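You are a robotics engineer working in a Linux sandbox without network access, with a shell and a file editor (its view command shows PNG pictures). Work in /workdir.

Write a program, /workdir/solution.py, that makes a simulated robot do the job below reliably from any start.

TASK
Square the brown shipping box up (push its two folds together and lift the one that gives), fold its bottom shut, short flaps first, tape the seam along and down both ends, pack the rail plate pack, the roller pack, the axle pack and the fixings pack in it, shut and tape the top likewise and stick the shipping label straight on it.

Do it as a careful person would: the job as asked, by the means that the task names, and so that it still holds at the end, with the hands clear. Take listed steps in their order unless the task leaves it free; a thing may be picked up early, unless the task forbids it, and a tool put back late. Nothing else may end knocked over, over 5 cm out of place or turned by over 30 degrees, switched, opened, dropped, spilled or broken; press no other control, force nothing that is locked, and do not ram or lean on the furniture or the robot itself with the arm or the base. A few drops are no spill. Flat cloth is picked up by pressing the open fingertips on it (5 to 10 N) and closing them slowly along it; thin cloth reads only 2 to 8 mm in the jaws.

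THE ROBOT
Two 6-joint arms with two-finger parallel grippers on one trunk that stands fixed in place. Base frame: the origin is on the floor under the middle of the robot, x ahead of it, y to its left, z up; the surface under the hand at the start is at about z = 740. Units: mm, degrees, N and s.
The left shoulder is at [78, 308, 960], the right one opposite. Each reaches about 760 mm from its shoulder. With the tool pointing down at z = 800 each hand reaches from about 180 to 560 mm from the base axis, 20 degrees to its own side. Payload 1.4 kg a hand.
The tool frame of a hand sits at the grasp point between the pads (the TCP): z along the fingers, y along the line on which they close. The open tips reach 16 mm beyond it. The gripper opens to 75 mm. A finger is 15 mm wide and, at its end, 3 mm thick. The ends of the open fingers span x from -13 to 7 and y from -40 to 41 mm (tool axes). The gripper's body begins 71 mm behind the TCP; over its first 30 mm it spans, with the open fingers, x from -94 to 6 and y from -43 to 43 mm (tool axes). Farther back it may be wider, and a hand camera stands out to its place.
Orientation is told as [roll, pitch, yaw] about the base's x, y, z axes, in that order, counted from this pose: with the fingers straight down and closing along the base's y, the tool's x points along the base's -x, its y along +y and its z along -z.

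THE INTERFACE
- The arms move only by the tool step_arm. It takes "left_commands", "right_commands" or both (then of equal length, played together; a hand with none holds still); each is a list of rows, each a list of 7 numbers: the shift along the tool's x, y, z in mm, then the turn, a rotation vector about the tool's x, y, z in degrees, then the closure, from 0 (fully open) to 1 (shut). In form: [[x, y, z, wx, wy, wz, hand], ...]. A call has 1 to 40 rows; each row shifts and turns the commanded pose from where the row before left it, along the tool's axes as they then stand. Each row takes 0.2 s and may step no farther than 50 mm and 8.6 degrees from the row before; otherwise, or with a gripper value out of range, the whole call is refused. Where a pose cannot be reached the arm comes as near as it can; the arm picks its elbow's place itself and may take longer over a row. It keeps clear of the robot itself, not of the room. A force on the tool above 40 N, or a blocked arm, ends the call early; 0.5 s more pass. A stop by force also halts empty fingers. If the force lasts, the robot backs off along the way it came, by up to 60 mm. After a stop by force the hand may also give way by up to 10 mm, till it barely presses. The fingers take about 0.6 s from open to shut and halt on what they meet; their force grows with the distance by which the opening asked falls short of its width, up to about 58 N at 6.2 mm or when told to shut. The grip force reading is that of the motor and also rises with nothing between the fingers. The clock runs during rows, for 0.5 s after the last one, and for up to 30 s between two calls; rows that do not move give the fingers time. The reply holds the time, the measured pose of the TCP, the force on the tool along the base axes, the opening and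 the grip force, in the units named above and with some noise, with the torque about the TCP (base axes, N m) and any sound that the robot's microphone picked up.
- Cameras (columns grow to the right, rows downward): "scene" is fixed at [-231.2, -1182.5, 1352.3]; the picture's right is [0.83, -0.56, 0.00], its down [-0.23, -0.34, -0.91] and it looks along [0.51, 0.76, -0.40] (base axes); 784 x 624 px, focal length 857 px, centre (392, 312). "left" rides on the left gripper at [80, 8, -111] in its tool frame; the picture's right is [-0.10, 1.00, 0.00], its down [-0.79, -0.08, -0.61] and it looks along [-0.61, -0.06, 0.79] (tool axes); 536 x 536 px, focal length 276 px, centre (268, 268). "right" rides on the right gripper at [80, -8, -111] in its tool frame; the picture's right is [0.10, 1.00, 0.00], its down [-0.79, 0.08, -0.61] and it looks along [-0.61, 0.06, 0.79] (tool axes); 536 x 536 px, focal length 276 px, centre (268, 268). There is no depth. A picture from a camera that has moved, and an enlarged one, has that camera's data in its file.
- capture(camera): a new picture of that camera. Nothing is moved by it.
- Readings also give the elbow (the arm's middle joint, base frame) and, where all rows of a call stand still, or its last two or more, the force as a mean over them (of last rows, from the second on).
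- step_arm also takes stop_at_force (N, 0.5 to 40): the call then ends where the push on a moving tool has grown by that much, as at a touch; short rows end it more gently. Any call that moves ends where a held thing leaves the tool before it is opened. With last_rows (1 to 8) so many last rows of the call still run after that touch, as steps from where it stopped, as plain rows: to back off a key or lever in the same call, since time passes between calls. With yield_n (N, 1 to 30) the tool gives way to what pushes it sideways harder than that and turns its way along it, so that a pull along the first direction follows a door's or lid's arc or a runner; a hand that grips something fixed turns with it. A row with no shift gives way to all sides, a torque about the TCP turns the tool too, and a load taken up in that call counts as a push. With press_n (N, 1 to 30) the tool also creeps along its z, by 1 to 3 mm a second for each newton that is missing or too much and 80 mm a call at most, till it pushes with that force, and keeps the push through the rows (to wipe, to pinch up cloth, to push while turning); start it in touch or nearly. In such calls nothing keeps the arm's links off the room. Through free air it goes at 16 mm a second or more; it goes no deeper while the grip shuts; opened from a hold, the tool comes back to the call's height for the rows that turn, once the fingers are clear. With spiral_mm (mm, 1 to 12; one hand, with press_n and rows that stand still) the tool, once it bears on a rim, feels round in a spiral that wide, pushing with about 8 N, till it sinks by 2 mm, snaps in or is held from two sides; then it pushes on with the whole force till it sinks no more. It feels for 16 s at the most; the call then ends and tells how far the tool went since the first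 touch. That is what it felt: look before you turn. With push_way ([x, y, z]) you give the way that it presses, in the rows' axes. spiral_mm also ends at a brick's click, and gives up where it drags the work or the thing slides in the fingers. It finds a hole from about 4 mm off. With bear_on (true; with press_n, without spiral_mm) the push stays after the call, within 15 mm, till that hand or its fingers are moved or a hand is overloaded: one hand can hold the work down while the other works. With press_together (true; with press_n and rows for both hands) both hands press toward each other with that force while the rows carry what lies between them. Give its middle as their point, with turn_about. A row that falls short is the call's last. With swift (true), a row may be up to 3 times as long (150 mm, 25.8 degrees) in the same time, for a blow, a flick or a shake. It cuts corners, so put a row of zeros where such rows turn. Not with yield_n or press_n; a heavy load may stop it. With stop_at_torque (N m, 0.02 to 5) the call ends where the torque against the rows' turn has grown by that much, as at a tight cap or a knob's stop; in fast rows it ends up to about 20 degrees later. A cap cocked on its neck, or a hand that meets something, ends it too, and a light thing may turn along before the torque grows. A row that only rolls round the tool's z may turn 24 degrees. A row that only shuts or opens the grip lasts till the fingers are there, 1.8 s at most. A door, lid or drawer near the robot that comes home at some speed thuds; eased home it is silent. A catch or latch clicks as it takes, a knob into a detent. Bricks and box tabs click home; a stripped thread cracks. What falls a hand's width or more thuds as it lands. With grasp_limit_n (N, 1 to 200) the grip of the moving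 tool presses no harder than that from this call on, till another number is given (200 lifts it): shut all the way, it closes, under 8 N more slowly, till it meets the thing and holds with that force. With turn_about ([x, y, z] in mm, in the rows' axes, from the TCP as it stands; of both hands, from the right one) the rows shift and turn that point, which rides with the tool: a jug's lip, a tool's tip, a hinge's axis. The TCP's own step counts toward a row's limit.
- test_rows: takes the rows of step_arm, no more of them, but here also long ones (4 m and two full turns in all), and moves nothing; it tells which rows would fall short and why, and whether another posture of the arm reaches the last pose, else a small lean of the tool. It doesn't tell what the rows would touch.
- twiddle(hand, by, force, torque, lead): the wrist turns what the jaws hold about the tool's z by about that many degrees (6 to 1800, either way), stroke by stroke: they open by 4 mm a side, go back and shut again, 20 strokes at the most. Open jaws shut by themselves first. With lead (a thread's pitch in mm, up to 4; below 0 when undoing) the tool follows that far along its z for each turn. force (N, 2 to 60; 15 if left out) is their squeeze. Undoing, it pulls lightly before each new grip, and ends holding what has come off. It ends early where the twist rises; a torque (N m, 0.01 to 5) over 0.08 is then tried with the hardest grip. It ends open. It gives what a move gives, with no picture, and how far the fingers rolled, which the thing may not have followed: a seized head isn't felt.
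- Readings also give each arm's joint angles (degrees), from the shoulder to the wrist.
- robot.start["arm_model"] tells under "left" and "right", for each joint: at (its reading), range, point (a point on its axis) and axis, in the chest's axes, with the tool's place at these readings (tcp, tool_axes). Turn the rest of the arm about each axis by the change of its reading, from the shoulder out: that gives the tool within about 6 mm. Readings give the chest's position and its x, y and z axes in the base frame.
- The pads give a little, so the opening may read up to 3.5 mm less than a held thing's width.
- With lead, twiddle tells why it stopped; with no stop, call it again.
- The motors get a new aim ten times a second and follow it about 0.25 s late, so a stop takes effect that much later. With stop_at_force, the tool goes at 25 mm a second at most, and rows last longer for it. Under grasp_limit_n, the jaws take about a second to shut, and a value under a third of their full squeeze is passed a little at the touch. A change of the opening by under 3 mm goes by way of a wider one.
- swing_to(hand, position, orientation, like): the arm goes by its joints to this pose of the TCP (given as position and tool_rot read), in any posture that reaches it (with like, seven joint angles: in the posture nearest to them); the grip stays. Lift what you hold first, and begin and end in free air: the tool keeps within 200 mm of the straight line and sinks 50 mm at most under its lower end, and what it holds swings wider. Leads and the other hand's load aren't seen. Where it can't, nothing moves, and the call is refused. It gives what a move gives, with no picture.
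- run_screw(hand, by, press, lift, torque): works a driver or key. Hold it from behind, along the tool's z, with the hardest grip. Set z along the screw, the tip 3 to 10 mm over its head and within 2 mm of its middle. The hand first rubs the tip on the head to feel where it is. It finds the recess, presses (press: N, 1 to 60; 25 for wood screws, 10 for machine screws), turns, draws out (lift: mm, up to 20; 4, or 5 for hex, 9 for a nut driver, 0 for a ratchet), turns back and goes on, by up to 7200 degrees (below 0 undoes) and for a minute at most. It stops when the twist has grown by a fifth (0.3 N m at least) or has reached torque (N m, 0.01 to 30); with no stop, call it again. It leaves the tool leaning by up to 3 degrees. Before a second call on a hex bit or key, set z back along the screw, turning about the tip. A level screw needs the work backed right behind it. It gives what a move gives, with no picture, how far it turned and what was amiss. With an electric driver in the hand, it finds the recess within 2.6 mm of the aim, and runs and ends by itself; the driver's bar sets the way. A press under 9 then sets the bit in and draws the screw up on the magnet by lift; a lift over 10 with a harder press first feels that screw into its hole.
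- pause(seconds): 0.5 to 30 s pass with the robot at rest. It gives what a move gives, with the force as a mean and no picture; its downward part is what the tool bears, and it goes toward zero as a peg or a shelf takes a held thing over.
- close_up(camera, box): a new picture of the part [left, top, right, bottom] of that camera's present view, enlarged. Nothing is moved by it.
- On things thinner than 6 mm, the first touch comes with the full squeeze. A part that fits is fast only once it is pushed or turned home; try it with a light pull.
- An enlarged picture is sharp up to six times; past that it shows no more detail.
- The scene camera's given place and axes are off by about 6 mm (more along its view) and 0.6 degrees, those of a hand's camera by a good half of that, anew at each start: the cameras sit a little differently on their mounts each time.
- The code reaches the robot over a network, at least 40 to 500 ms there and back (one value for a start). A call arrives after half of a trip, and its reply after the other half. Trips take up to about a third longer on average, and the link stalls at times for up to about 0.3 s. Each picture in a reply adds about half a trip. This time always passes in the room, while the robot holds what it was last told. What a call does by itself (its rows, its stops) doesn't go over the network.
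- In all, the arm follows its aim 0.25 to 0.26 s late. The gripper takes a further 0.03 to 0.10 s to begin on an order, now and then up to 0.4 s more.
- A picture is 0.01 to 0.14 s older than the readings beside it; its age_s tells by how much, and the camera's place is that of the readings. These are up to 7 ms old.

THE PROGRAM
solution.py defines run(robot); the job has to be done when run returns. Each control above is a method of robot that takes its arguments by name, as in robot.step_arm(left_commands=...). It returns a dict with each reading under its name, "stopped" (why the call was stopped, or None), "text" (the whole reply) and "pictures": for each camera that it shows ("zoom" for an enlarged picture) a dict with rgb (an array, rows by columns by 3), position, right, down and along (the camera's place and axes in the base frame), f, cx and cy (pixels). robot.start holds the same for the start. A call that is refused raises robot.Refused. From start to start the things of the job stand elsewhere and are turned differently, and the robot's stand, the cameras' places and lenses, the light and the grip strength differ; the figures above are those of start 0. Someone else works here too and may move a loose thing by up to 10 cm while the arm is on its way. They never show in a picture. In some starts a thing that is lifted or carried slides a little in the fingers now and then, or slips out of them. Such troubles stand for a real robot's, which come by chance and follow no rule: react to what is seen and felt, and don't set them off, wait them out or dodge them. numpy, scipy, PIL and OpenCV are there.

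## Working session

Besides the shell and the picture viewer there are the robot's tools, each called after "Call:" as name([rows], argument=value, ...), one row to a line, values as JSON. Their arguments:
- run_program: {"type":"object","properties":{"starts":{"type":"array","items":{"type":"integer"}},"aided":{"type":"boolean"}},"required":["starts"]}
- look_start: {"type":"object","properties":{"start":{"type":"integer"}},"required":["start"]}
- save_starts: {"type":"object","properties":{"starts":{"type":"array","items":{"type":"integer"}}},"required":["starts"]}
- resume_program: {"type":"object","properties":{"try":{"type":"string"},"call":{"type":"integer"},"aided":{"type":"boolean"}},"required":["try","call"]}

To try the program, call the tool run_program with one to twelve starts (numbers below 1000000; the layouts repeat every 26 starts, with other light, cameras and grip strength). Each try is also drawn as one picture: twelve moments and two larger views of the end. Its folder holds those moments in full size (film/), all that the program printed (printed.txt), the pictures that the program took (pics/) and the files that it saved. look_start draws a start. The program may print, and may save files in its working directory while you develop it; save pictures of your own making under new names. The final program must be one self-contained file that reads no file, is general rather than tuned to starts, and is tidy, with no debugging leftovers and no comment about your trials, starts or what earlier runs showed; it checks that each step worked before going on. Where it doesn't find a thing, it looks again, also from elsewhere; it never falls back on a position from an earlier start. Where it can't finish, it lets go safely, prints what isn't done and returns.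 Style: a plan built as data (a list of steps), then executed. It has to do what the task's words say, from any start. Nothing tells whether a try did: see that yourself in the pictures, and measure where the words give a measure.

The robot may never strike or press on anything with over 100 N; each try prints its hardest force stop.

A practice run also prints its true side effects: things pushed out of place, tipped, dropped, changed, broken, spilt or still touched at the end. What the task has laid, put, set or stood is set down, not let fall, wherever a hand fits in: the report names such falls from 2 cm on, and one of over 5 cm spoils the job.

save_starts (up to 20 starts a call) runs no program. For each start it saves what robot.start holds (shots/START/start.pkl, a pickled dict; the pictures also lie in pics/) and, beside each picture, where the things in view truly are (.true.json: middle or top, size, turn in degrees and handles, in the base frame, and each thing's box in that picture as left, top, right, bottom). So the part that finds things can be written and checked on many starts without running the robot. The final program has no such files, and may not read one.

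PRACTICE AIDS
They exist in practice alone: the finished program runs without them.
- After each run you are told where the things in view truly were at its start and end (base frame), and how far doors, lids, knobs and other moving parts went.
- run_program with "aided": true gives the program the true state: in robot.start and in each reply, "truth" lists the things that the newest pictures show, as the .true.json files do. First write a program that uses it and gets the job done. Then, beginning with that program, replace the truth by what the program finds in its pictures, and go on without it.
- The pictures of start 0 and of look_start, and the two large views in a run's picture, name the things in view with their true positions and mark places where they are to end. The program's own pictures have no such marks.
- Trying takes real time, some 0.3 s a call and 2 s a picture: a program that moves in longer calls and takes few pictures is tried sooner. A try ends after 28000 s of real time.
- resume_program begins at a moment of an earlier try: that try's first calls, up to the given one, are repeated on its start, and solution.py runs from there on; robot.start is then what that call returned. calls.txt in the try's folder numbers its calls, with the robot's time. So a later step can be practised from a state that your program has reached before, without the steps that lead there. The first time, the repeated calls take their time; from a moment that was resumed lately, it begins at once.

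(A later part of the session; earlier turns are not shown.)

```bash
cd /workdir && cat src/a_geom.py src/b_body.py src/c_rig.py
```

```text
import itertools
import math

import cv2
import numpy as np
from scipy.optimize import least_squares
from scipy.spatial.transform import Rotation

# ---------------------------------------------------------------- geometry
# Poses are 4 x 4 matrices in the base frame; lengths are mm, angles degrees.

SIDES = ("left", "right")
TABLE = 740.0
EX, EY, EZ = np.eye(3)
TOOL_DOWN = np.diag([-1.0, 1.0, -1.0])


def vec(*values):
    return np.array(values, float)


def norm(v):
    return math.hypot(*v)


def unit(v):
    return np.asarray(v, float) / max(norm(v), 1e-9)


def sin(angle):
    return math.sin(math.radians(angle))


def cos(angle):
    return math.cos(math.radians(angle))


def heading(v):
    return math.degrees(math.atan2(v[1], v[0]))


def wrap(angle, period=360.0):
    return (angle + period / 2) % period - period / 2


def turn(axis, angle):
    return from_rotvec(unit(axis) * angle)


def from_rotvec(w):
    return cv2.Rodrigues(np.radians(np.asarray(w, float)))[0]


def to_rotvec(rot):
    return np.degrees(Rotation.from_matrix(rot).as_rotvec())


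def pose(point=(0, 0, 0), rot=None):
    m = np.eye(4)
    m[:3, 3] = point
    if rot is not None:
        m[:3, :3] = rot
    return m


def small_pose(six):
    return pose(six[:3], from_rotvec(six[3:]))


def flat_pose(x, y, z, yaw):
    return pose((x, y, z), turn(EZ, yaw))


def inverse(m):
    return pose(-m[:3, :3].T @ m[:3, 3], m[:3, :3].T)


def apply(m, points):
    return np.asarray(points, float) @ m[:3, :3].T + m[:3, 3]


def shifted(m, by):
    return pose(m[:3, 3] + by, m[:3, :3])


def blend(a, b, share):
    w = to_rotvec(a[:3, :3].T @ b[:3, :3])
    return pose(a[:3, 3] + share * (b[:3, 3] - a[:3, 3]), a[:3, :3] @ from_rotvec(share * w))


def gap(a, b):
    """Distance and angle between two poses."""
    return norm(a[:3, 3] - b[:3, 3]), norm(to_rotvec(a[:3, :3].T @ b[:3, :3]))


def strayed(a, b, distance, angle):
    return bool(np.any(np.greater(gap(a, b), (distance, angle))))


def tool_axes(along, closing):
    """Tool orientation with the fingers along one direction, closing as nearly as can be along another."""
    z = unit(along)
    y = unit(np.asarray(closing, float) - np.dot(closing, z) * z)
    return np.column_stack([np.cross(y, z), y, z])


def pointing(lean_x, lean_y, roll):
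    """Tool pointing down and toward +x and +y by two angles; at roll 0 it closes along x with its camera toward -y."""
    along = unit((math.tan(math.radians(lean_x)), math.tan(math.radians(lean_y)), -1))
    return turn(along, -roll) @ tool_axes(along, -EX)


def level(v):
    return vec(v[0], v[1], 0)


def ramp(value, at, gives):
    return float(np.interp(value, at, gives))


# ---------------------------------------------------------------- the arms
# Joints: base, shoulder, elbow, wrist pitch, wrist yaw, roll; both arms are counted in the same sense.

ARM_BASE = {"left": vec(60, 300, 960), "right": vec(60, -300, 960)}
SHOULDER_OUT, UPPER_ARM, FOREARM, FOREARM_RISE, WRIST_LINK = 20.0, 264.0, 245.0, 60.0, 74.0
WRIST_IN_TOOL = vec(-44.0, 0.0, -166.3)
TIP = vec(-1, 0, 16)
JOINT_LOW = vec(-148, -88, 2, -88, -88, -118)
JOINT_HIGH = vec(148, 118, 175, 88, 88, 118)
JOINT_ZERO = vec(0, 0, 90, 0, 0, 0)
ARM_CHAIN = [(vec(0, 0, 0), EZ), (vec(SHOULDER_OUT, 0, 0), EY), (vec(0, 0, UPPER_ARM), EY),
             (vec(FOREARM, 0, FOREARM_RISE), EY), (vec(WRIST_LINK, 0, 0), EZ), (vec(0, 0, 0), EX)]
TOOL_ON_WRIST = pose((166.3, 0, -44.0), np.array([[0, 0, 1.0], [0, 1, 0], [-1, 0, 0]]))
GIVE = np.degrees(1 / vec(80, 80, 80, 10, 10, 10))  # degrees per N m by which a joint trails its command
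MOST_LEAD = 88.0  # an arm that trails its command by much more counts as blocked
FLEX = vec(0, 0.09, 0.04, 0.85, 0.85, 0.85)  # degrees per N m by which a link bends, unseen by the readings
USUAL_ERRORS = vec(0, -0.4, 0.2, *np.zeros(7), -1, *np.zeros(7))

# An arm is a set of balls: x, y, z in the tool frame, and radius.
FINGER_BALLS = np.array([(3, 1, 13, 3), (-6, 1, 13, 3), (2, 2, -5, 5), (-22, 2, -5, 5), (0, 6, -25, 8),
                         (-42, 5, -25, 8), (-3, 13, -46, 11), (-48, 13, -46, 11), (-86, 4, -46, 9)], float)
HAND_BALLS = np.array([(-44, 0, -90, 35), (-44, 0, -128, 33), (-44, 0, -166, 37), (-20, 35, -66, 16),
                       (-20, -35, -66, 16), (-68, 35, -66, 16), (-68, -35, -66, 16), (88, 0, -120, 19),
                       (55, 0, -110, 9), (20, 0, -100, 9)], float)
FINGER_COUNT = 2 * len(FINGER_BALLS)
HAND_COUNT = FINGER_COUNT + len(HAND_BALLS)
ARM_COUNT = HAND_COUNT + 12


def solve_joints(tool):
    """Joint angles for a tool pose, given from the arm's base, and how far the arm is from full stretch."""
    wrist = apply(tool, WRIST_IN_TOOL)
    base = heading(wrist)
    plane = turn(EZ, base)
    along = plane.T @ tool[:3, 2]
    yaw = math.degrees(math.asin(min(1.0, max(-1.0, along[1]))))
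    dip = wrap(heading((along[0], -along[2])) - 45) + 45
    out = math.hypot(wrist[0], wrist[1]) - SHOULDER_OUT - WRIST_LINK * cos(dip)
    up = wrist[2] + WRIST_LINK * sin(dip)
    span, fore = math.hypot(out, up), math.hypot(FOREARM, FOREARM_RISE)
    used = min(max(span, 20.0), UPPER_ARM + fore - 0.01)
    inner = math.degrees(math.acos((UPPER_ARM ** 2 + used ** 2 - fore ** 2) / (2 * UPPER_ARM * used)))
    shoulder = heading((up, out)) - inner
    fore_dip = heading((FOREARM, FOREARM_RISE)) - heading(vec(out, up) - UPPER_ARM * vec(sin(shoulder), cos(shoulder)))
    roll_frame = (plane @ turn(EY, dip) @ turn(EZ, yaw)).T @ tool[:3, 1]
    joints = vec(base, shoulder, 90 + fore_dip - shoulder, dip - fore_dip, yaw, heading(roll_frame[1:]))
    return joints, UPPER_ARM + fore - span


def chain(base, joints):
    """Tool pose, and a point and the direction of each joint's axis."""
    m, points, axes = base, [], []
    for (offset, axis), angle in zip(ARM_CHAIN, joints - JOINT_ZERO):
        m = m @ pose(offset, from_rotvec(axis * angle))
        points.append(m[:3, 3])
        axes.append(m[:3, :3] @ axis)
    return m @ TOOL_ON_WRIST, np.array(points), np.array(axes)


def torques(points, axes, at, force):
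    """Torque (N m) about each joint of a force that acts at a point."""
    return np.sum(np.cross(at - points, force) * axes, axis=1) / 1000


def sag(joints):
    """How far the links bend under their own weight."""
    tool, points, axes = chain(np.eye(4), joints)
    masses = [(6, 7, apply(tool, (-38, 0, -95))), (4, 4, points[4]), (3, 6.5, points[3]), (2, 11.5, points[2])]
    total = np.zeros(6)
    for count, weight, at in masses:
        arm = at - points[:count]
        total[:count] += weight * (arm[:, 0] * axes[:count, 1] - arm[:, 1] * axes[:count, 0]) / 1000
    return FLEX * total


class Load:
    """What a hand holds. The grip is the tool's pose in the thing's frame, in which its centre and balls are given too."""

    def __init__(self, name=None, grip=np.eye(4), weight=0.0, centre=(0, 0, 0), balls=()):
        self.name, self.grip, self.weight = name, grip, weight
        self.centre, self.balls = apply(inverse(grip), centre), moved_balls(inverse(grip), np.reshape(balls, (-1, 4)))


class Arm:
    """One arm. Its errors are: six joint offsets, the shift and tilt of its base, and those of its camera."""

    def __init__(self, side):
        self.side, self.outward = side, -1.0 if side == "left" else 1.0
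        self.opening, self.load = 75.0, Load()
        self.set_errors(USUAL_ERRORS)

    def set_errors(self, errors):
        self.errors = errors
        self.base = pose(ARM_BASE[self.side]) @ small_pose(errors[6:12])

    def joints(self, tool):
        return solve_joints(inverse(self.base) @ tool)[0]

    def tool(self, joints):
        return chain(self.base, joints)[0]

    def true_pose(self, read):
        joints = solve_joints(shifted(read, -ARM_BASE[self.side]))[0] + self.errors[:6]
        return self.tool(joints + sag(joints))

    def read_pose(self, true):
        joints = self.joints(true)
        return chain(pose(ARM_BASE[self.side]), joints - sag(joints) - self.errors[:6])[0]

    def strain(self, tool, force, at):
        """The joint angles at a pose, and their torques when a point of the tool exerts a force."""
        joints = self.joints(tool)
        _, points, axes = chain(self.base, joints)
        return joints, torques(points, axes, apply(tool, at), np.asarray(force, float))

    def pressing(self, tool, force, at=TIP):
        """The pose to ask for so that the soft arm, standing at the tool pose, exerts a force with one of its points."""
        joints, torque = self.strain(tool, force, at)
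        lead = GIVE * torque
        return self.tool(joints + lead / max(1.0, gap(tool, self.tool(joints + lead))[0] / MOST_LEAD))

    def against_load(self, tool, give):
        """The pose that results where each joint yields to lifting the load by so many degrees per N m."""
        if not self.load.weight:
            return tool
        joints, torque = self.strain(tool, self.load.weight * EZ, self.load.centre)
        return self.tool(joints + give * torque)

    def shape(self, tool, opening=None):
        """The balls of the arm (fingers, hand, links, load), and the room left to its limits and to itself."""
        joints, slack = solve_joints(inverse(self.base) @ tool)
        _, points, axes = chain(self.base, joints)
        shoulder, elbow, pitch, wrist = points[1:5]
        finger = FINGER_BALLS + (0, (self.opening if opening is None else opening) / 2, 0, 0)
        hand = np.vstack([np.stack([finger, finger * (1, -1, 1, 1)], axis=1).reshape(-1, 4), HAND_BALLS])
        bend = elbow + turn(axes[1], joints[1] + joints[2] - 90) @ EZ * FOREARM_RISE
        links = [(*(wrist + 55 * axes[4]), 34), (*(wrist + 82 * axes[4]), 35), (*pitch, 42)]
        links += [(*(pitch + share * (bend - pitch)), 34) for share in (0.25, 0.5, 0.75, 1.0)]
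        links += [(*(elbow + share * (shoulder - elbow)), radius)
                  for share, radius in ((0, 50), (0.3, 38), (0.55, 38), (0.8, 40), (1, 50))]
        balls = np.vstack([moved_balls(tool, hand), links, moved_balls(tool, self.load.balls)])
        carried = np.delete(balls, np.s_[HAND_COUNT:ARM_COUNT], axis=0)
        read = joints - self.errors[:6]
        spare = min(np.min(read - JOINT_LOW), np.min(JOINT_HIGH - read), slack / 2, between(carried, np.array(links[-4:])) - 10)
        return balls, float(spare)


# ---------------------------------------------------------------- room
# Everything that is not an arm is a block: a pose and three half sizes.

def moved_balls(frame, balls):
    return np.column_stack([apply(frame, balls[:, :3]), balls[:, 3]])


def between(some, others):
    """Room between two sets of balls."""
    return float(np.min(np.linalg.norm(some[:, None, :3] - others[:, :3], axis=2) - some[:, 3:] - others[:, 3]))


def block(frame, low, high):
    low, high = vec(*low), vec(*high)
    return frame @ pose((low + high) / 2), (high - low) / 2


def speckle(solid):
    """Balls of no size all over a block."""
    frame, half = solid
    grid = np.stack(np.meshgrid(*[np.linspace(-size, size, int(size / 13) + 2) for size in half], 0), axis=-1).reshape(-1, 4)
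    return moved_balls(frame, grid[np.any(np.abs(grid[:, :3]) > half - 0.01, axis=1)])


def clearances(balls, blocks):
    """Room between each ball and the nearest block; below zero inside one."""
    if not blocks:
        return np.full(len(balls), 999.0)
    frames, halves = np.array([b[0] for b in blocks]), np.array([b[1] for b in blocks])
    beyond = np.abs((balls[None, :, :3] - frames[:, None, :3, 3]) @ frames[:, :3, :3]) - halves[:, None]
    return (np.linalg.norm(np.maximum(beyond, 0), axis=2) + np.minimum(beyond.max(axis=2), 0)).min(axis=0) - balls[:, 3]


TABLE_BLOCK = block(np.eye(4), (-300, -1500, 0), (1500, 1500, TABLE))
STAND_BLOCKS = [block(np.eye(4), (-400, -450, 0), (115, 450, 860)), block(np.eye(4), (-60, -35, 0), (15, 35, 1700))]


# ---------------------------------------------------------------- moving

class Trouble(Exception):
    """A step did not go as it should."""


def tip_at(point, axes, at=TIP):
    """The tool pose that has these axes and puts one of the tool's points at a place."""
    return pose(np.asarray(point, float) - axes @ at, axes)


def posture_room(arm, cases, opening, enough=-1e9):
    """The least room over cases of a tool pose, blocks and maybe the other arm's balls; the fingertips may touch."""
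    least = 99.0
    for tool, blocks, *others in cases:
        balls, spare = arm.shape(tool, opening)
        room = clearances(balls, blocks)
        least = min(least, 2 * spare, room[FINGER_COUNT:ARM_COUNT].min(), 2 * room[8:FINGER_COUNT].min() + 18, 4 * room[4:8].min() + 40,
                    *(between(balls, other) - 10 for other in others))
        if least < enough:
            break
    return least


def best_posture(arm, cases, spans, opening=0.0, tries=100):
    """Seeks the numbers whose cases leave an arm ample room; spans holds the least, the usual and the most of each."""
    chance, (low, usual, high) = np.random.default_rng(0), np.array(spans, float).T

    def merit(numbers, enough=-1e9):
        oddness = 4 * norm((numbers - usual) / (high - low))
        return min(30, posture_room(arm, cases(*numbers), opening, enough + oddness)) - oddness

    found = []
    for numbers in [usual] + sorted(chance.uniform(low, high, (tries, len(low))), key=lambda seed: -merit(seed, -40))[:2]:
        best = merit(numbers)
        for spread in np.linspace(0.16, 0.01, tries):
            trial = np.clip(numbers + (high - low) * chance.normal(0, spread, len(low)) * (chance.random(len(low)) < 0.6), low, high)
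            gained = merit(trial, best)
            if gained > best:
                numbers, best = trial, gained
        found.append((numbers, best))
    return max(found, key=lambda pair: pair[1])


def choose(arm, cases, spans, opening=0.0, tries=100):
    numbers, room = best_posture(arm, cases, spans, opening, tries)
    if room < -8:
        raise Trouble("the %s arm has no room for this" % arm.side)
    return numbers


class Rig:
    """Moves the arms. Poses given to it and by it are true ones; it turns them into what the motors read."""

    def __init__(self, robot):
        self.robot, self.reply = robot, robot.pause(seconds=0.5)
        self.left, self.right = self.arms = Arm("left"), Arm("right")
        self.command, self.aim, self.squeeze = {}, {}, {}
        for arm in self.arms:
            arm.opening = self.width(arm)
            self.squeeze[arm] = self.reply[arm.side + "_finger_force"] > 8
            self.take_over(arm)

    def other(self, arm):
        return self.right if arm is self.left else self.left

    def read(self, arm):
        roll, pitch, yaw = self.reply[arm.side + "_tool_rot"]
        return pose(self.reply[arm.side + "_position"], turn(EZ, yaw) @ turn(EY, pitch) @ turn(EX, roll) @ TOOL_DOWN)

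    def at(self, arm):
        return arm.against_load(arm.true_pose(self.read(arm)), -FLEX)

    def tip(self, arm):
        return apply(self.at(arm), TIP)

    def force(self, arm):
        return vec(*self.reply[arm.side + "_wrist_force"])

    def width(self, arm):
        return self.reply[arm.side + "_width"]

    def take_over(self, arm):
        self.command[arm], self.aim[arm] = self.read(arm), self.at(arm)

    def wait(self, seconds):
        self.reply = self.robot.pause(seconds=seconds)

    def rows(self, arm, poses):
        """Rows that lead an arm through poses, and the last command."""
        before, rows = self.command[arm], []
        closure = 1.0 if self.squeeze[arm] else min(1.0, max(0.0, 1 - arm.opening / 75))
        for tool in poses:
            step = inverse(before) @ arm.read_pose(arm.against_load(tool, GIVE + FLEX))
            six = np.append(step[:3, 3], to_rotvec(step[:3, :3]))
            six /= max(1.0, norm(six[:3]) / 49.5, norm(six[3:]) / 8.5)
            rows.append([float(value) for value in six] + [closure])
            before = before @ small_pose(six)
        return rows, before

    def in_steps(self, paths, speed, spin):
        """The paths of the arms, cut into equally many rows."""
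        paths = {arm: [self.aim[arm]] + (path if isinstance(path, list) else [path]) for arm, path in paths.items()}
        length = max(len(path) for path in paths.values())
        paths = {arm: path + path[-1:] * (length - len(path)) for arm, path in paths.items()}
        fine = {arm: [] for arm in paths}
        for i in range(1, length):
            gaps = np.max([gap(path[i - 1], path[i]) for path in paths.values()], axis=0)
            count = max(1, math.ceil(max(gaps / (0.2 * speed, 0.2 * spin))))
            for arm, path in paths.items():
                fine[arm] += [blend(path[i - 1], path[i], (k + 1) / count) for k in range(count)]
        return fine

    def move(self, paths, speed=100.0, spin=30.0, rest=0, **options):
        """Leads arms along straight lines through poses; paths maps each arm to a pose or a list of them."""
        fine = {arm: path + path[-1:] * rest for arm, path in self.in_steps(paths, speed, spin).items()}
        for first in range(0, max(len(path) for path in fine.values()), 40):
            commands = {}
            for arm, path in fine.items():
                commands[arm.side + "_commands"], self.command[arm] = self.rows(arm, path[first:first + 40])
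                self.aim[arm] = path[first:first + 40][-1]
            self.reply = self.robot.step_arm(**commands, **options)
            if self.reply["stopped"] or "out of reach" in self.reply["text"]:
                for arm in fine:
                    self.take_over(arm)
                raise Trouble(self.reply["stopped"] or "a pose was out of reach")

    def jaws(self, arm, opening, rest=2):
        arm.opening, self.squeeze[arm] = opening, False
        self.move({arm: self.aim[arm]}, rest=rest)

    def grip(self, arm, force):
        """Shuts the jaws on something and tells their width."""
        self.squeeze[arm] = True
        self.move({arm: self.aim[arm]}, rest=4, grasp_limit_n=force)
        arm.opening = self.width(arm)
        return arm.opening

    def settle(self, arm, goal):
        """Makes up for what a free hand trails by; returns that correction, to be put before later poses."""
        trim = goal @ inverse(self.at(arm)) @ self.aim[arm] @ inverse(goal)
        if gap(trim @ goal, goal)[0] > 25:
            raise Trouble("a hand is held back by something")
        self.move({arm: trim @ goal}, speed=40, rest=1)
        return trim

    def room(self, arm, tool, blocks, others=None):
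        """The least room that an arm has at a pose."""
        balls, spare = arm.shape(tool)
        room = min(4 * spare, clearances(balls, blocks).min())
        return room if others is None else min(room, between(balls, others) - 15)

    def route(self, arm, goal, blocks, margin=18.0):
        """Joint angles along a free way to a goal, or None."""
        others = self.other(arm).shape(self.at(self.other(arm)))[0]
        ends = [self.aim[arm], goal]
        rooms = [self.room(arm, end, blocks, others) for end in ends]
        if rooms[1] < 0:
            return None

        def roomy(tool):
            room = self.room(arm, tool, blocks, others)
            return room >= margin or any(room >= there - 3 + 0.15 * np.dot(gap(tool, end), (1, 2)) for end, there in zip(ends, rooms))

        def spread(a, b):
            return [a + (b - a) * share for share in np.linspace(0, 1, int(np.max(np.abs(b - a) * (3, 3, 3, 2, 2, 1)) / 7) + 2)[1:]]

        def free(a, b):
            points = spread(a, b)
            return all(roomy(arm.tool(joints)) for joints in points[::-4] + points)

        trees = [[[arm.joints(end)]] for end in ends]
        chance = np.random.default_rng(0)
        for attempt in range(-1, 240):
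            side = attempt % 2
            way = trees[side][0]
            if attempt >= 0:
                way = trees[side][0 if attempt < 8 else chance.integers(len(trees[side]))]
                tool = arm.tool(way[-1])
                if attempt < 8:
                    step = arm.joints(shifted(tool, (60 * EZ, 130 * EZ, -70 * tool[:3, 2], 200 * EZ - 60 * EX)[attempt // 2]))
                else:
                    step = way[-1] + chance.uniform(0, 0.6) * (trees[1 - side][0][0] - way[-1]) + chance.normal(0, 18, 6) - (0, 10, 0, 0, 0, 0)
                if not free(way[-1], step):
                    continue
                way = way + [step]
                trees[side].append(way)
            for rest in sorted(trees[1 - side], key=lambda other: norm(other[-1] - way[-1]))[:3]:
                if free(way[-1], rest[-1]):
                    whole = rest + way[::-1] if side else way + rest[::-1]
                    return whole[:1] + [joints for a, b in zip(whole, whole[1:]) for joints in spread(a, b)]
        return None

    def travel(self, arm, goal, blocks, opening=None):
        """Takes one arm through free air to a pose."""
        if opening is not None:
            arm.opening, self.squeeze[arm] = opening, False
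        way = self.route(arm, goal, blocks) or self.route(arm, goal, blocks, margin=6.0)
        if way is None:
            raise Trouble("there is no free way for the %s arm" % arm.side)
        poses, row = [arm.tool(joints) for joints in way], (32, 6.5) if arm.load.weight else (46, 8)
        marks = np.cumsum([0] + [max(np.divide(gap(a, b), row)) + 1e-6 for a, b in zip(poses, poses[1:])])
        stops = np.append(np.linspace(0, marks[-1], math.ceil(marks[-1]) + 1)[1:-1], (max(0, marks[-1] - 0.3), marks[-1]))
        self.move({arm: [arm.tool(vec(*(np.interp(stop, marks, angles) for angles in np.transpose(way)))) for stop in stops]}, 247, 42.4, rest=1)
```

```bash
cd /workdir && cat src/d_things.py src/e_sight.py src/f_eyes.py
```

```text
# ---------------------------------------------------------------- the things

CARD, FLAP = 3.5, 85.0
HALF_LENGTH, HALF_WIDTH, HALF_DEPTH = 120.0, 85.0, 50.7  # from the box's middle to its creases
END_WALL = HALF_LENGTH + CARD
# A flap: the way its wall faces, that wall's distance from the middle, half the flap's width, and how much lower it is creased.
FLAPS = {"left": (180, HALF_LENGTH, 82, CARD), "right": (0, HALF_LENGTH, 82, CARD),
         "far": (90, HALF_WIDTH, 117, 0), "near": (-90, HALF_WIDTH, 117, 0)}
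FLAT_ENDS = (-HALF_LENGTH - 2, HALF_LENGTH + 2 * HALF_WIDTH)
PACKS = {"rail plate": vec(155, 43, 28), "roller": vec(82, 44, 30), "axle": vec(74, 40, 22), "fixings": vec(70, 46, 34)}
LABEL, LABEL_HEIGHT = vec(114, 76), 75.0
GUN_HEIGHT = 29.0
GUN_BALLS = np.array([(0, 0, 15, 13), (0, 0, -15, 13), (-35, 15, 0, 28), (-80, 60, 0, 32), (-104, 85, 0, 32),
                      (-128, 60, 0, 32), (-104, 35, 0, 32), (-230, 36, 0, 18), (-275, 36, 0, 18)], float)


class Box:
    """The box. Its frame lies on the table under its middle, x along it to the right and y away from the robot.

    Turns counts how often it has been rolled away from the robot by a quarter turn. The upper flaps are those on top or,
    while it lies on a wall, those toward the robot; 0 is open and 90 shut. Skew is how far its walls fall short of square.
    """

    def __init__(self, frame, turns=0, upper=None, lower=None, skew=0.0):
        self.frame, self.turns, self.lying, self.skew = frame, turns, turns % 2 == 0, skew
        self.upper, self.lower = dict(upper or dict.fromkeys(FLAPS, 0.0)), dict(lower or dict.fromkeys(FLAPS, 0.0))

    def moved(self, frame, tumbled=False):
        if tumbled and not self.lying:
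            return Box(frame, self.turns + 1, self.lower, self.upper, -self.skew)
        return Box(frame, self.turns + tumbled, self.upper, self.lower, self.skew)

    @property
    def height(self):
        return HALF_WIDTH * cos(self.skew) + CARD if self.lying else HALF_DEPTH + (1.5 if self.lower["near"] > 45 else FLAP)

    @property
    def top(self):
        return self.height + HALF_DEPTH + CARD

    @property
    def middle(self):
        return self.frame @ pose(self.height * EZ, turn(EX, 90 * self.lying))

    @property
    def base(self):
        """The frame under the wall on which it lies."""
        return self.frame @ pose(-HALF_WIDTH * sin(self.skew) * EX)

    def flap(self, name, angle, lower=False):
        """The frame of a flap: on its crease, with x out of its outer face and z toward its edge."""
        facing, distance, _, drop = FLAPS[name]
        end = self.middle @ pose(rot=turn(EX, 180 * lower)) @ pose((HALF_DEPTH - drop) * EZ, turn(EZ, facing))
        skewed = turn(EZ, self.skew if lower else -self.skew)
        return end @ (pose(distance * EX, skewed) if drop else pose(distance * skewed @ EX)) @ pose(rot=turn(EY, -angle))

    def blocks(self, **angles):
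        blocks = []
        for name, (_, _, half, drop) in FLAPS.items():
            blocks.append(block(self.flap(name, 0), (0, -half - 6, drop - 2 * HALF_DEPTH), (CARD, half + 6, drop)))
            for frame in (self.flap(name, angles.get(name, self.upper[name])), self.flap(name, self.lower[name], lower=True)):
                blocks.append(block(frame, (0, -half, 0), (CARD, half, FLAP)))
        return blocks

    def hull(self):
        """Balls of no size all over it, in the frame of its middle."""
        local = apply(inverse(self.middle), np.vstack(corners(self.blocks())))
        return speckle(block(np.eye(4), local.min(axis=0), local.max(axis=0)))


def tube(base, angle):
    """The box lying on a wall, with its short walls raised by an angle."""
    return Box(base @ pose(HALF_WIDTH * cos(angle) * EX), skew=90 - max(angle, 2))


class Scene:
    """Where the things were last seen or put; doubts are other states in which the box may have been left.

    A pack's frame is its middle, with x along it; the gun's is its roller, with x toward the nose and y toward the blade;
    the feeder's lies under its label, with x along that; the instruction board's is the middle of its foot.
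    """

    def __init__(self):
        self.front_edge = self.left_edge = self.box = self.gun = self.gun_home = self.feeder = self.board = None
        self.packs, self.packed, self.doubts = {}, {}, []

    def fixtures(self):
        return [block(self.feeder, (-34, -60, 0), (86, 60, LABEL_HEIGHT)),
                block(self.board @ pose(rot=turn(EY, 27)), (-3, -215, -60), (170, 215, 305))]

    def blocks(self, *without):
        """What stands in the arms' way."""
        things = {"table": [TABLE_BLOCK], "fixtures": STAND_BLOCKS + self.fixtures(),
                  "label": [block(self.feeder, (*-LABEL / 2, LABEL_HEIGHT - 2), (*LABEL / 2, LABEL_HEIGHT + 1))],
                  **{name: [(frame, PACKS[name] / 2)] for name, frame in self.packs.items()}}
        if self.gun is not None:
            things["gun"] = [block(self.gun, (-160, -12, -GUN_HEIGHT), (12, 114, GUN_HEIGHT)), block(self.gun, (-290, 26, -16), (-160, 46, 16))]
        if self.box is not None:
            things["box"] = self.box.blocks()
        return [each for name, blocks in things.items() if name not in without for each in blocks]


# ---------------------------------------------------------------- pictures

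# A colour: its hue and how far that may stray, its least and most saturation, and the mix of red, green and blue that brings it out.
COLOURS = {"card": (34, 9, 0.25, 0.68, (1, 0, -1)), "rail plate": (222, 14, 0.33, 1, (-1, 0, 1)), "roller": (22, 6, 0.45, 1, (1, 0, -1)),
           "axle": (134, 22, 0.24, 1, (-1.4, 2, -0.6)), "fixings": (47, 7, 0.45, 1, (0.5, 0.5, -1)), "gun": (2, 11, 0.4, 1, (1, -1, 0)),
           "tape": (31, 9, 0.52, 1, (1, 0, -1)), "white": (0, 999, -1, 0.22, (0, 0, 0.6))}
CUBE = np.array([(x, y, z) for x in (-1, 1) for y in (-1, 1) for z in (-1, 1)], float)
MAP_STEP = 4.0
MAP_X, MAP_Y = np.meshgrid(np.arange(120, 984, MAP_STEP), np.arange(-840, 600, MAP_STEP))


def corners(blocks):
    return [apply(frame, CUBE * half) for frame, half in blocks]


def camera_axes(right, down, along):
    u, _, v = np.linalg.svd(np.column_stack([right, down, along]))
    return u @ v


class Picture:
    """A picture with true colours, the arm that took it, its camera's given and true pose, and the balls of the arms as they stood."""

    def __init__(self, data, cast, arm, balls):
        self.raw, self.arm, self.balls = data["rgb"], arm, balls
        self.given = self.camera = pose(data["position"], camera_axes(data["right"], data["down"], data["along"]))
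        self.focal, self.centre, self.size = data["f"], vec(data["cx"], data["cy"]) - 0.5, vec(*self.raw.shape[1::-1])
        self.balance(cast)

    def balance(self, cast):
        self.rgb, self.masks = self.raw / np.float32(cast), {}
        self.hsv = cv2.cvtColor(cv2.GaussianBlur(self.rgb, (0, 0), 0.8), cv2.COLOR_RGB2HSV)

    def project(self, points):
        local = apply(inverse(self.camera), points)
        return local[..., :2] / np.maximum(local[..., 2:], 1) * self.focal + self.centre, local[..., 2]

    def sees(self, points, blocks=()):
        """Which points lie in the picture and are hidden neither by the robot nor by blocks."""
        pixels, depth = self.project(points)
        seen = (depth > 20) & np.all((pixels > 3) & (pixels < self.size - 4), axis=1)
        eye = self.camera[:3, 3]
        rays, balls = points - eye, self.balls[np.linalg.norm(self.balls[:, :3] - eye, axis=1) > 65]
        centres, lengths = balls[:, :3] - eye, np.sum(rays ** 2, axis=1)[:, None]
        dots = rays @ centres.T
        shares = np.clip(dots / lengths, 0, 1)
        seen &= np.all(np.sum(centres ** 2, axis=1) - 2 * shares * dots + shares ** 2 * lengths > (balls[:, 3] + 7) ** 2, axis=1)
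        for frame, half in [*blocks, *STAND_BLOCKS]:
            start, way = apply(inverse(frame), eye), rays @ frame[:3, :3] + 1e-9
            near, far = np.sort([(-half - start) / way, (half - start) / way], axis=0)
            seen &= np.maximum(near.max(axis=1), 0) > np.minimum(far.min(axis=1), 1)
        return seen

    def colours(self, points, blocks=()):
        """The colours at those of some points that it shows."""
        return sample(self.rgb, self.project(points)[0])[self.sees(points, blocks)]

    def mask(self, colour):
        if colour not in self.masks:
            hue, stray, least, most, _ = COLOURS[colour]
            hues, saturation, value = cv2.split(self.hsv)
            fits = (np.abs(wrap(hues - hue)) < stray) & (saturation > least) & (saturation <= most)
            self.masks[colour] = (fits & (value > (70 if colour == "white" else 22))).astype(np.float32)
        return self.masks[colour]

    def filled(self, colour):
        """The patches of a colour with whatever they enclose."""
        mask = self.mask(colour).astype(np.uint8)
        for patch in cv2.findContours(mask, cv2.RETR_EXTERNAL, cv2.CHAIN_APPROX_SIMPLE)[0]:
            cv2.fillConvexPoly(mask, cv2.convexHull(patch), 1)
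        return mask.astype(np.float32)


def sample(image, pixels):
    grid = np.clip(pixels, -9, 9999).astype(np.float32).reshape(len(pixels), -1, 2)
    return cv2.remap(image, grid, None, cv2.INTER_LINEAR, borderMode=cv2.BORDER_REPLICATE).reshape(pixels.shape[:-1] + image.shape[2:])


def top_view(pictures, layer, height, blocks=()):
    """The mean of what the pictures show on a level above the table, as a map; not a number where none shows anything."""
    points = np.dstack([MAP_X, MAP_Y, np.full(MAP_X.shape, TABLE + height)])
    sparse, total, count = points[1::3, 1::3], 0.0, 0.0
    for picture in pictures:
        seen = np.kron(picture.sees(sparse.reshape(-1, 3), blocks).reshape(sparse.shape[:2]), np.ones((3, 3)))
        rays = points - picture.camera[:3, 3]
        weight = seen * np.maximum(-rays[..., 2], 0) ** 2 / np.sum(rays ** 2, axis=2)
        total, count = total + weight * sample(layer(picture), picture.project(points)[0]), count + weight
    return total / np.where(count > 0.01, count, np.nan)


def match(view, inside, outside, yaws, allowed=True):
    """The frame on the table where a map is highest within some rectangles and lowest in others round them, and that contrast."""
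    half = int(np.max(np.abs(outside)) * 1.42 / MAP_STEP) + 1
    x, y = np.meshgrid(*[np.arange(-half, half + 1) * MAP_STEP] * 2)
    layers, best = np.dstack([np.nan_to_num(view), np.isfinite(view)]).astype(np.float32), (-1.0, np.eye(4))
    for yaw in yaws:
        u, v = x * cos(yaw) + y * sin(yaw), y * cos(yaw) - x * sin(yaw)
        within, around = (np.any([(u > a) & (v > b) & (u < c) & (v < d) for a, b, c, d in areas], axis=0) for areas in (inside, outside))
        sums = [cv2.filter2D(layers, -1, np.float32(area / area.sum()), borderType=cv2.BORDER_CONSTANT) for area in (within, around & ~within)]
        high, low = (part[..., 0] / np.maximum(part[..., 1], 0.01) for part in sums)
        contrast = (high - low) * allowed * (np.minimum(sums[0][..., 1], sums[1][..., 1]) > 0.5)
        at = np.unravel_index(np.argmax(contrast), contrast.shape)
        if contrast[at] > best[0]:
            best = contrast[at], flat_pose(MAP_X[at], MAP_Y[at], TABLE, yaw)
    return best[::-1]


class Outline:
    """Points along the outline of some convex solids in a picture, and the edges of a colour found near them."""

    def __init__(self, picture, colour, solids, reach, blocks, lone):
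        self.picture = picture
        pixels, depth = picture.project(np.vstack(solids))
        cover, marks, first = np.zeros(picture.rgb.shape[:2], np.uint8), [], 0
        for solid in solids if depth.min() > 20 else []:
            ring = first + cv2.convexHull(np.float32(pixels[first:first + len(solid)]), returnPoints=False).ravel()
            cv2.fillConvexPoly(cover, np.int32(np.round(pixels[ring])), 1)
            for a, b in zip(ring, np.roll(ring, -1)):
                count = round(norm(solid[a - first] - solid[b - first]) / 8)
                marks += [(a, b, (k + 0.5) / count) for k in range(count)]
            first += len(solid)
        marks = np.reshape(marks, (-1, 3))
        self.ends, self.shares = marks[:, :2].astype(int), marks[:, 2:]
        self.normals = (pixels[self.ends[:, 1]] - pixels[self.ends[:, 0]])[:, ::-1] * (1, -1)
        self.normals /= np.linalg.norm(self.normals, axis=1)[:, None] + 1e-9
        points = self.points(solids)
        self.edges, depth = picture.project(points)
        self.scale, self.expected = depth / picture.focal, 0
        if len(marks):
            self.keep(picture.sees(points, blocks) & (sample(cover, self.edges + 2.5 * self.normals) == 0))
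            self.expected = len(self.edges)
        if self.expected:
            self.seek(colour, reach, lone)

    def points(self, solids):
        ends = np.vstack(solids)[self.ends]
        return ends[:, 0] + self.shares * (ends[:, 1] - ends[:, 0])

    def keep(self, which):
        self.ends, self.shares, self.normals, self.edges, self.scale = (
            values[which] for values in (self.ends, self.shares, self.normals, self.edges, self.scale))

    def seek(self, colour, reach, lone):
        """Moves each point across the outline to where the colour falls off; lone tells that it does not go on beyond."""
        reaches = np.maximum(reach / self.scale, 2.5)[:, None]
        steps = np.arange(-int(min(reaches.max(), 120)) - 4, int(min(reaches.max(), 120)) + 4.1, 0.5)
        lines, aside = self.edges[:, None] + steps[:, None] * self.normals[:, None], (self.normals[:, ::-1] * (1, -1))[:, None]
        rgb, mask = (np.mean([sample(image, lines + k * aside) for k in (-2, -1, 0, 1, 2)], axis=0)
                     for image in (self.picture.rgb, self.picture.mask(colour)))
        key = rgb @ COLOURS[colour][4]
        fall = sum(np.roll(key, k, axis=1) - np.roll(key, -k, axis=1) for k in (1, 2)) / 2
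        merit = fall * np.roll(mask, 5, axis=1) * (1 - 0.75 * lone * np.roll(mask, -6, axis=1)) * np.clip(2 - 2 * (steps / reaches) ** 2, 0, 1)
        best = np.argmax(merit, axis=1)[:, None]
        peak = np.take_along_axis(fall, best, axis=1)
        weights = np.maximum(fall - 0.5 * peak, 0) * (np.abs(steps - steps[best]) < 2.1) + 1e-9
        self.edges = self.edges + self.normals * (weights @ steps / weights.sum(axis=1))[:, None]
        self.keep((peak[:, 0] > 6) & (merit.max(axis=1) > 2.5))

    def misfit(self, solids):
        return np.sum((self.picture.project(self.points(solids))[0] - self.edges) * self.normals, axis=1) * self.scale


def fit(pictures, colour, shape, guess, spread, reaches, blocks=(), lone=True):
    """Adjusts the numbers that make a shape till its outline lies on the edges of its colour.

    Gives the numbers, the share of the outline that is borne out, and how unsure each number is."""
    guess, spread = np.array(guess, float), np.array(spread, float)
    change = np.zeros(len(guess))

    def misfits(change):
        solids = shape(guess + change * spread)
        return np.concatenate([[]] + [outline.misfit(solids) for outline in outlines])

    for reach in reaches:
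        outlines = [Outline(picture, colour, shape(guess + change * spread), reach, blocks, lone) for picture in pictures]
        grain = np.maximum(np.concatenate([[]] + [outline.scale for outline in outlines]), 1)
        off, step = misfits(change), np.zeros(len(guess))
        slopes = np.column_stack([(misfits(change + 0.01 * axis) - off) * 100 for axis in np.eye(len(guess))])
        for _ in range(8):
            weights = 1 / (1 + ((off + slopes @ step) / np.maximum(reach / 4, grain)) ** 2) / (4 * grain ** 2 + reach ** 2 / 4)
            firmness = (slopes.T * weights) @ slopes + np.eye(len(guess))
            step = -np.linalg.solve(firmness, (slopes.T * weights) @ off + change)
        change += step
    borne = np.sum(np.abs(misfits(change)) < 1.5 + grain) / max(12, sum(outline.expected for outline in outlines))
    return guess + change * spread, borne, spread * np.sqrt(np.diag(np.linalg.inv(firmness)))


# ---------------------------------------------------------------- the cameras

ARM_ERRORS = (0.5, 0.5, 0.5, 3, 3, 3, 10, 5, 4, 0.4, 0.5, 0.01, 2.5, 2.5, 5, 0.35, 0.35, 0.25)  # their usual sizes
MOUNTS = {name: pose((80.3, -8.1 * side, -110.5), camera_axes((0.098 * side, 0.995, 0), (-0.787, 0.077 * side, -0.612), (-0.609, 0.06 * side, 0.791)))
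          for name, side in (("left", -1), ("right", 1))}
CAMERA_ERRORS = (6, 6, 12, 0.6, 0.6, 0.6)
CARD_COLOUR = (160, 133, 97)


def camera_name(arm):
    return arm.side if arm else "scene"


def colour_cast(rgb):
    smooth = cv2.GaussianBlur(rgb.astype(np.float32), (0, 0), 1)
    grey = smooth.mean(axis=2)
    pale = (smooth.min(axis=2) > 0.68 * smooth.max(axis=2)) & (grey > 70) & (smooth.max(axis=2) < 250)
    return np.median(smooth[pale] / grey[pale][:, None], axis=0)


class Eyes:
    """Takes pictures and knows from where."""

    def __init__(self, rig):
        self.rig, self.first = rig, rig.robot.start["pictures"]
        self.casts = {name: colour_cast(data["rgb"]) for name, data in self.first.items()}
        self.errors = np.zeros(6)

    def locate(self, picture):
        """Sets where a picture was truly taken from."""
        arm = picture.arm
        if arm is None:
            picture.camera = picture.given @ small_pose(self.errors)
        else:
            tool = arm.against_load(arm.true_pose(picture.given @ inverse(MOUNTS[arm.side])), -FLEX)
            picture.camera = tool @ MOUNTS[arm.side] @ small_pose(arm.errors[12:])
        return picture

    def picture(self, data, arm):
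        balls = np.vstack([each.shape(self.rig.at(each))[0][:ARM_COUNT] for each in self.rig.arms])
        return self.locate(Picture(data, self.casts[camera_name(arm)], arm, balls))

    def shoot(self, arm=None, window=None):
        """A picture by an arm's camera or the fixed one, or of a window in its view."""
        robot, name = self.rig.robot, camera_name(arm)
        reply = robot.capture(camera=name) if window is None else robot.close_up(camera=name, box=[int(edge) for edge in window])
        return self.picture(next(iter(reply["pictures"].values())), arm)

    def look(self, points, margin=40.0, cameras=None):
        """Enlarged pictures by all the cameras that have some points in view."""
        pictures = []
        for arm in cameras or (None, *self.rig.arms):
            view = self.picture(self.first[camera_name(arm)], arm)
            if arm:
                view.camera = self.rig.at(arm) @ MOUNTS[arm.side]
            pixels, depth = view.project(points)
            if view.sees(points).mean() > 0.2 and depth.min() > 25:
                low, high = np.maximum(pixels.min(axis=0), 0), np.minimum(pixels.max(axis=0), view.size)
                half = view.size / 2 * max(0.25, *((high - low + 2 * margin * view.focal / depth.mean()) / view.size))
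                middle = np.clip((low + high) / 2, half, view.size - half)
                pictures.append(self.shoot(arm, (*(middle - half), *(middle + half)) if half[0] < 0.4 * view.size[0] else None))
        return pictures


def flat_shape(numbers):
    """The panels of the flat box's upper layer."""
    frame, out = flat_pose(*numbers[:2], TABLE, numbers[2]), HALF_DEPTH + FLAP
    panels = [(-120.7, 50, -48, 48), (50, 290, -48, 48), (-117, 47, -out, out), (53, 286.3, -out, out)]
    return apply(frame, [[(u, v, ramp(u, (-120, 50), (7, 13.5))) for u in panel[:2] for v in panel[2:]] for panel in panels])


def place_of(frame):
    return vec(*frame[:2, 3], heading(frame[:3, 0]))


def spot_flat(pictures):
    view = top_view(pictures, lambda picture: picture.mask("card"), 11)
    return match(view, [(-120, -135, 290, 135)], [(-160, -175, 330, 175)], range(-150, -29, 4))[0]


def calibrate(eyes, pictures):
    """Finds the errors of the arms and cameras, and the flat box, from many pictures of it."""

    def shape(numbers):
        for arm, errors in zip(eyes.rig.arms, (numbers[3:21], numbers[21:39])):
            arm.set_errors(errors)
        eyes.errors = numbers[39:]
        for picture in pictures:
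            eyes.locate(picture)
        return flat_shape(numbers)

    guess = (*place_of(spot_flat(pictures)), *USUAL_ERRORS, *USUAL_ERRORS, *np.zeros(6))
    spread = (30, 30, 6, *ARM_ERRORS, *ARM_ERRORS, *CAMERA_ERRORS)
    numbers, borne, _ = fit(pictures, "card", shape, guess, spread, (70, 50, 35, 24, 14, 8, 5, 3, 3), lone=False)
    if borne < 0.7:
        return None
    flat = flat_pose(*numbers[:2], TABLE, numbers[2])
    card = apply(flat, [(u, v, 11) for u in range(-100, 280, 20) for v in range(-120, 121, 20)])
    for name in eyes.casts:
        own = [picture for picture in pictures if camera_name(picture.arm) == name]
        colours = np.vstack([picture.colours(card) for picture in own])
        if len(colours) > 20:
            eyes.casts[name] *= np.median(colours, axis=0) / CARD_COLOUR
        for picture in own:
            picture.balance(eyes.casts[name])
    return flat
```

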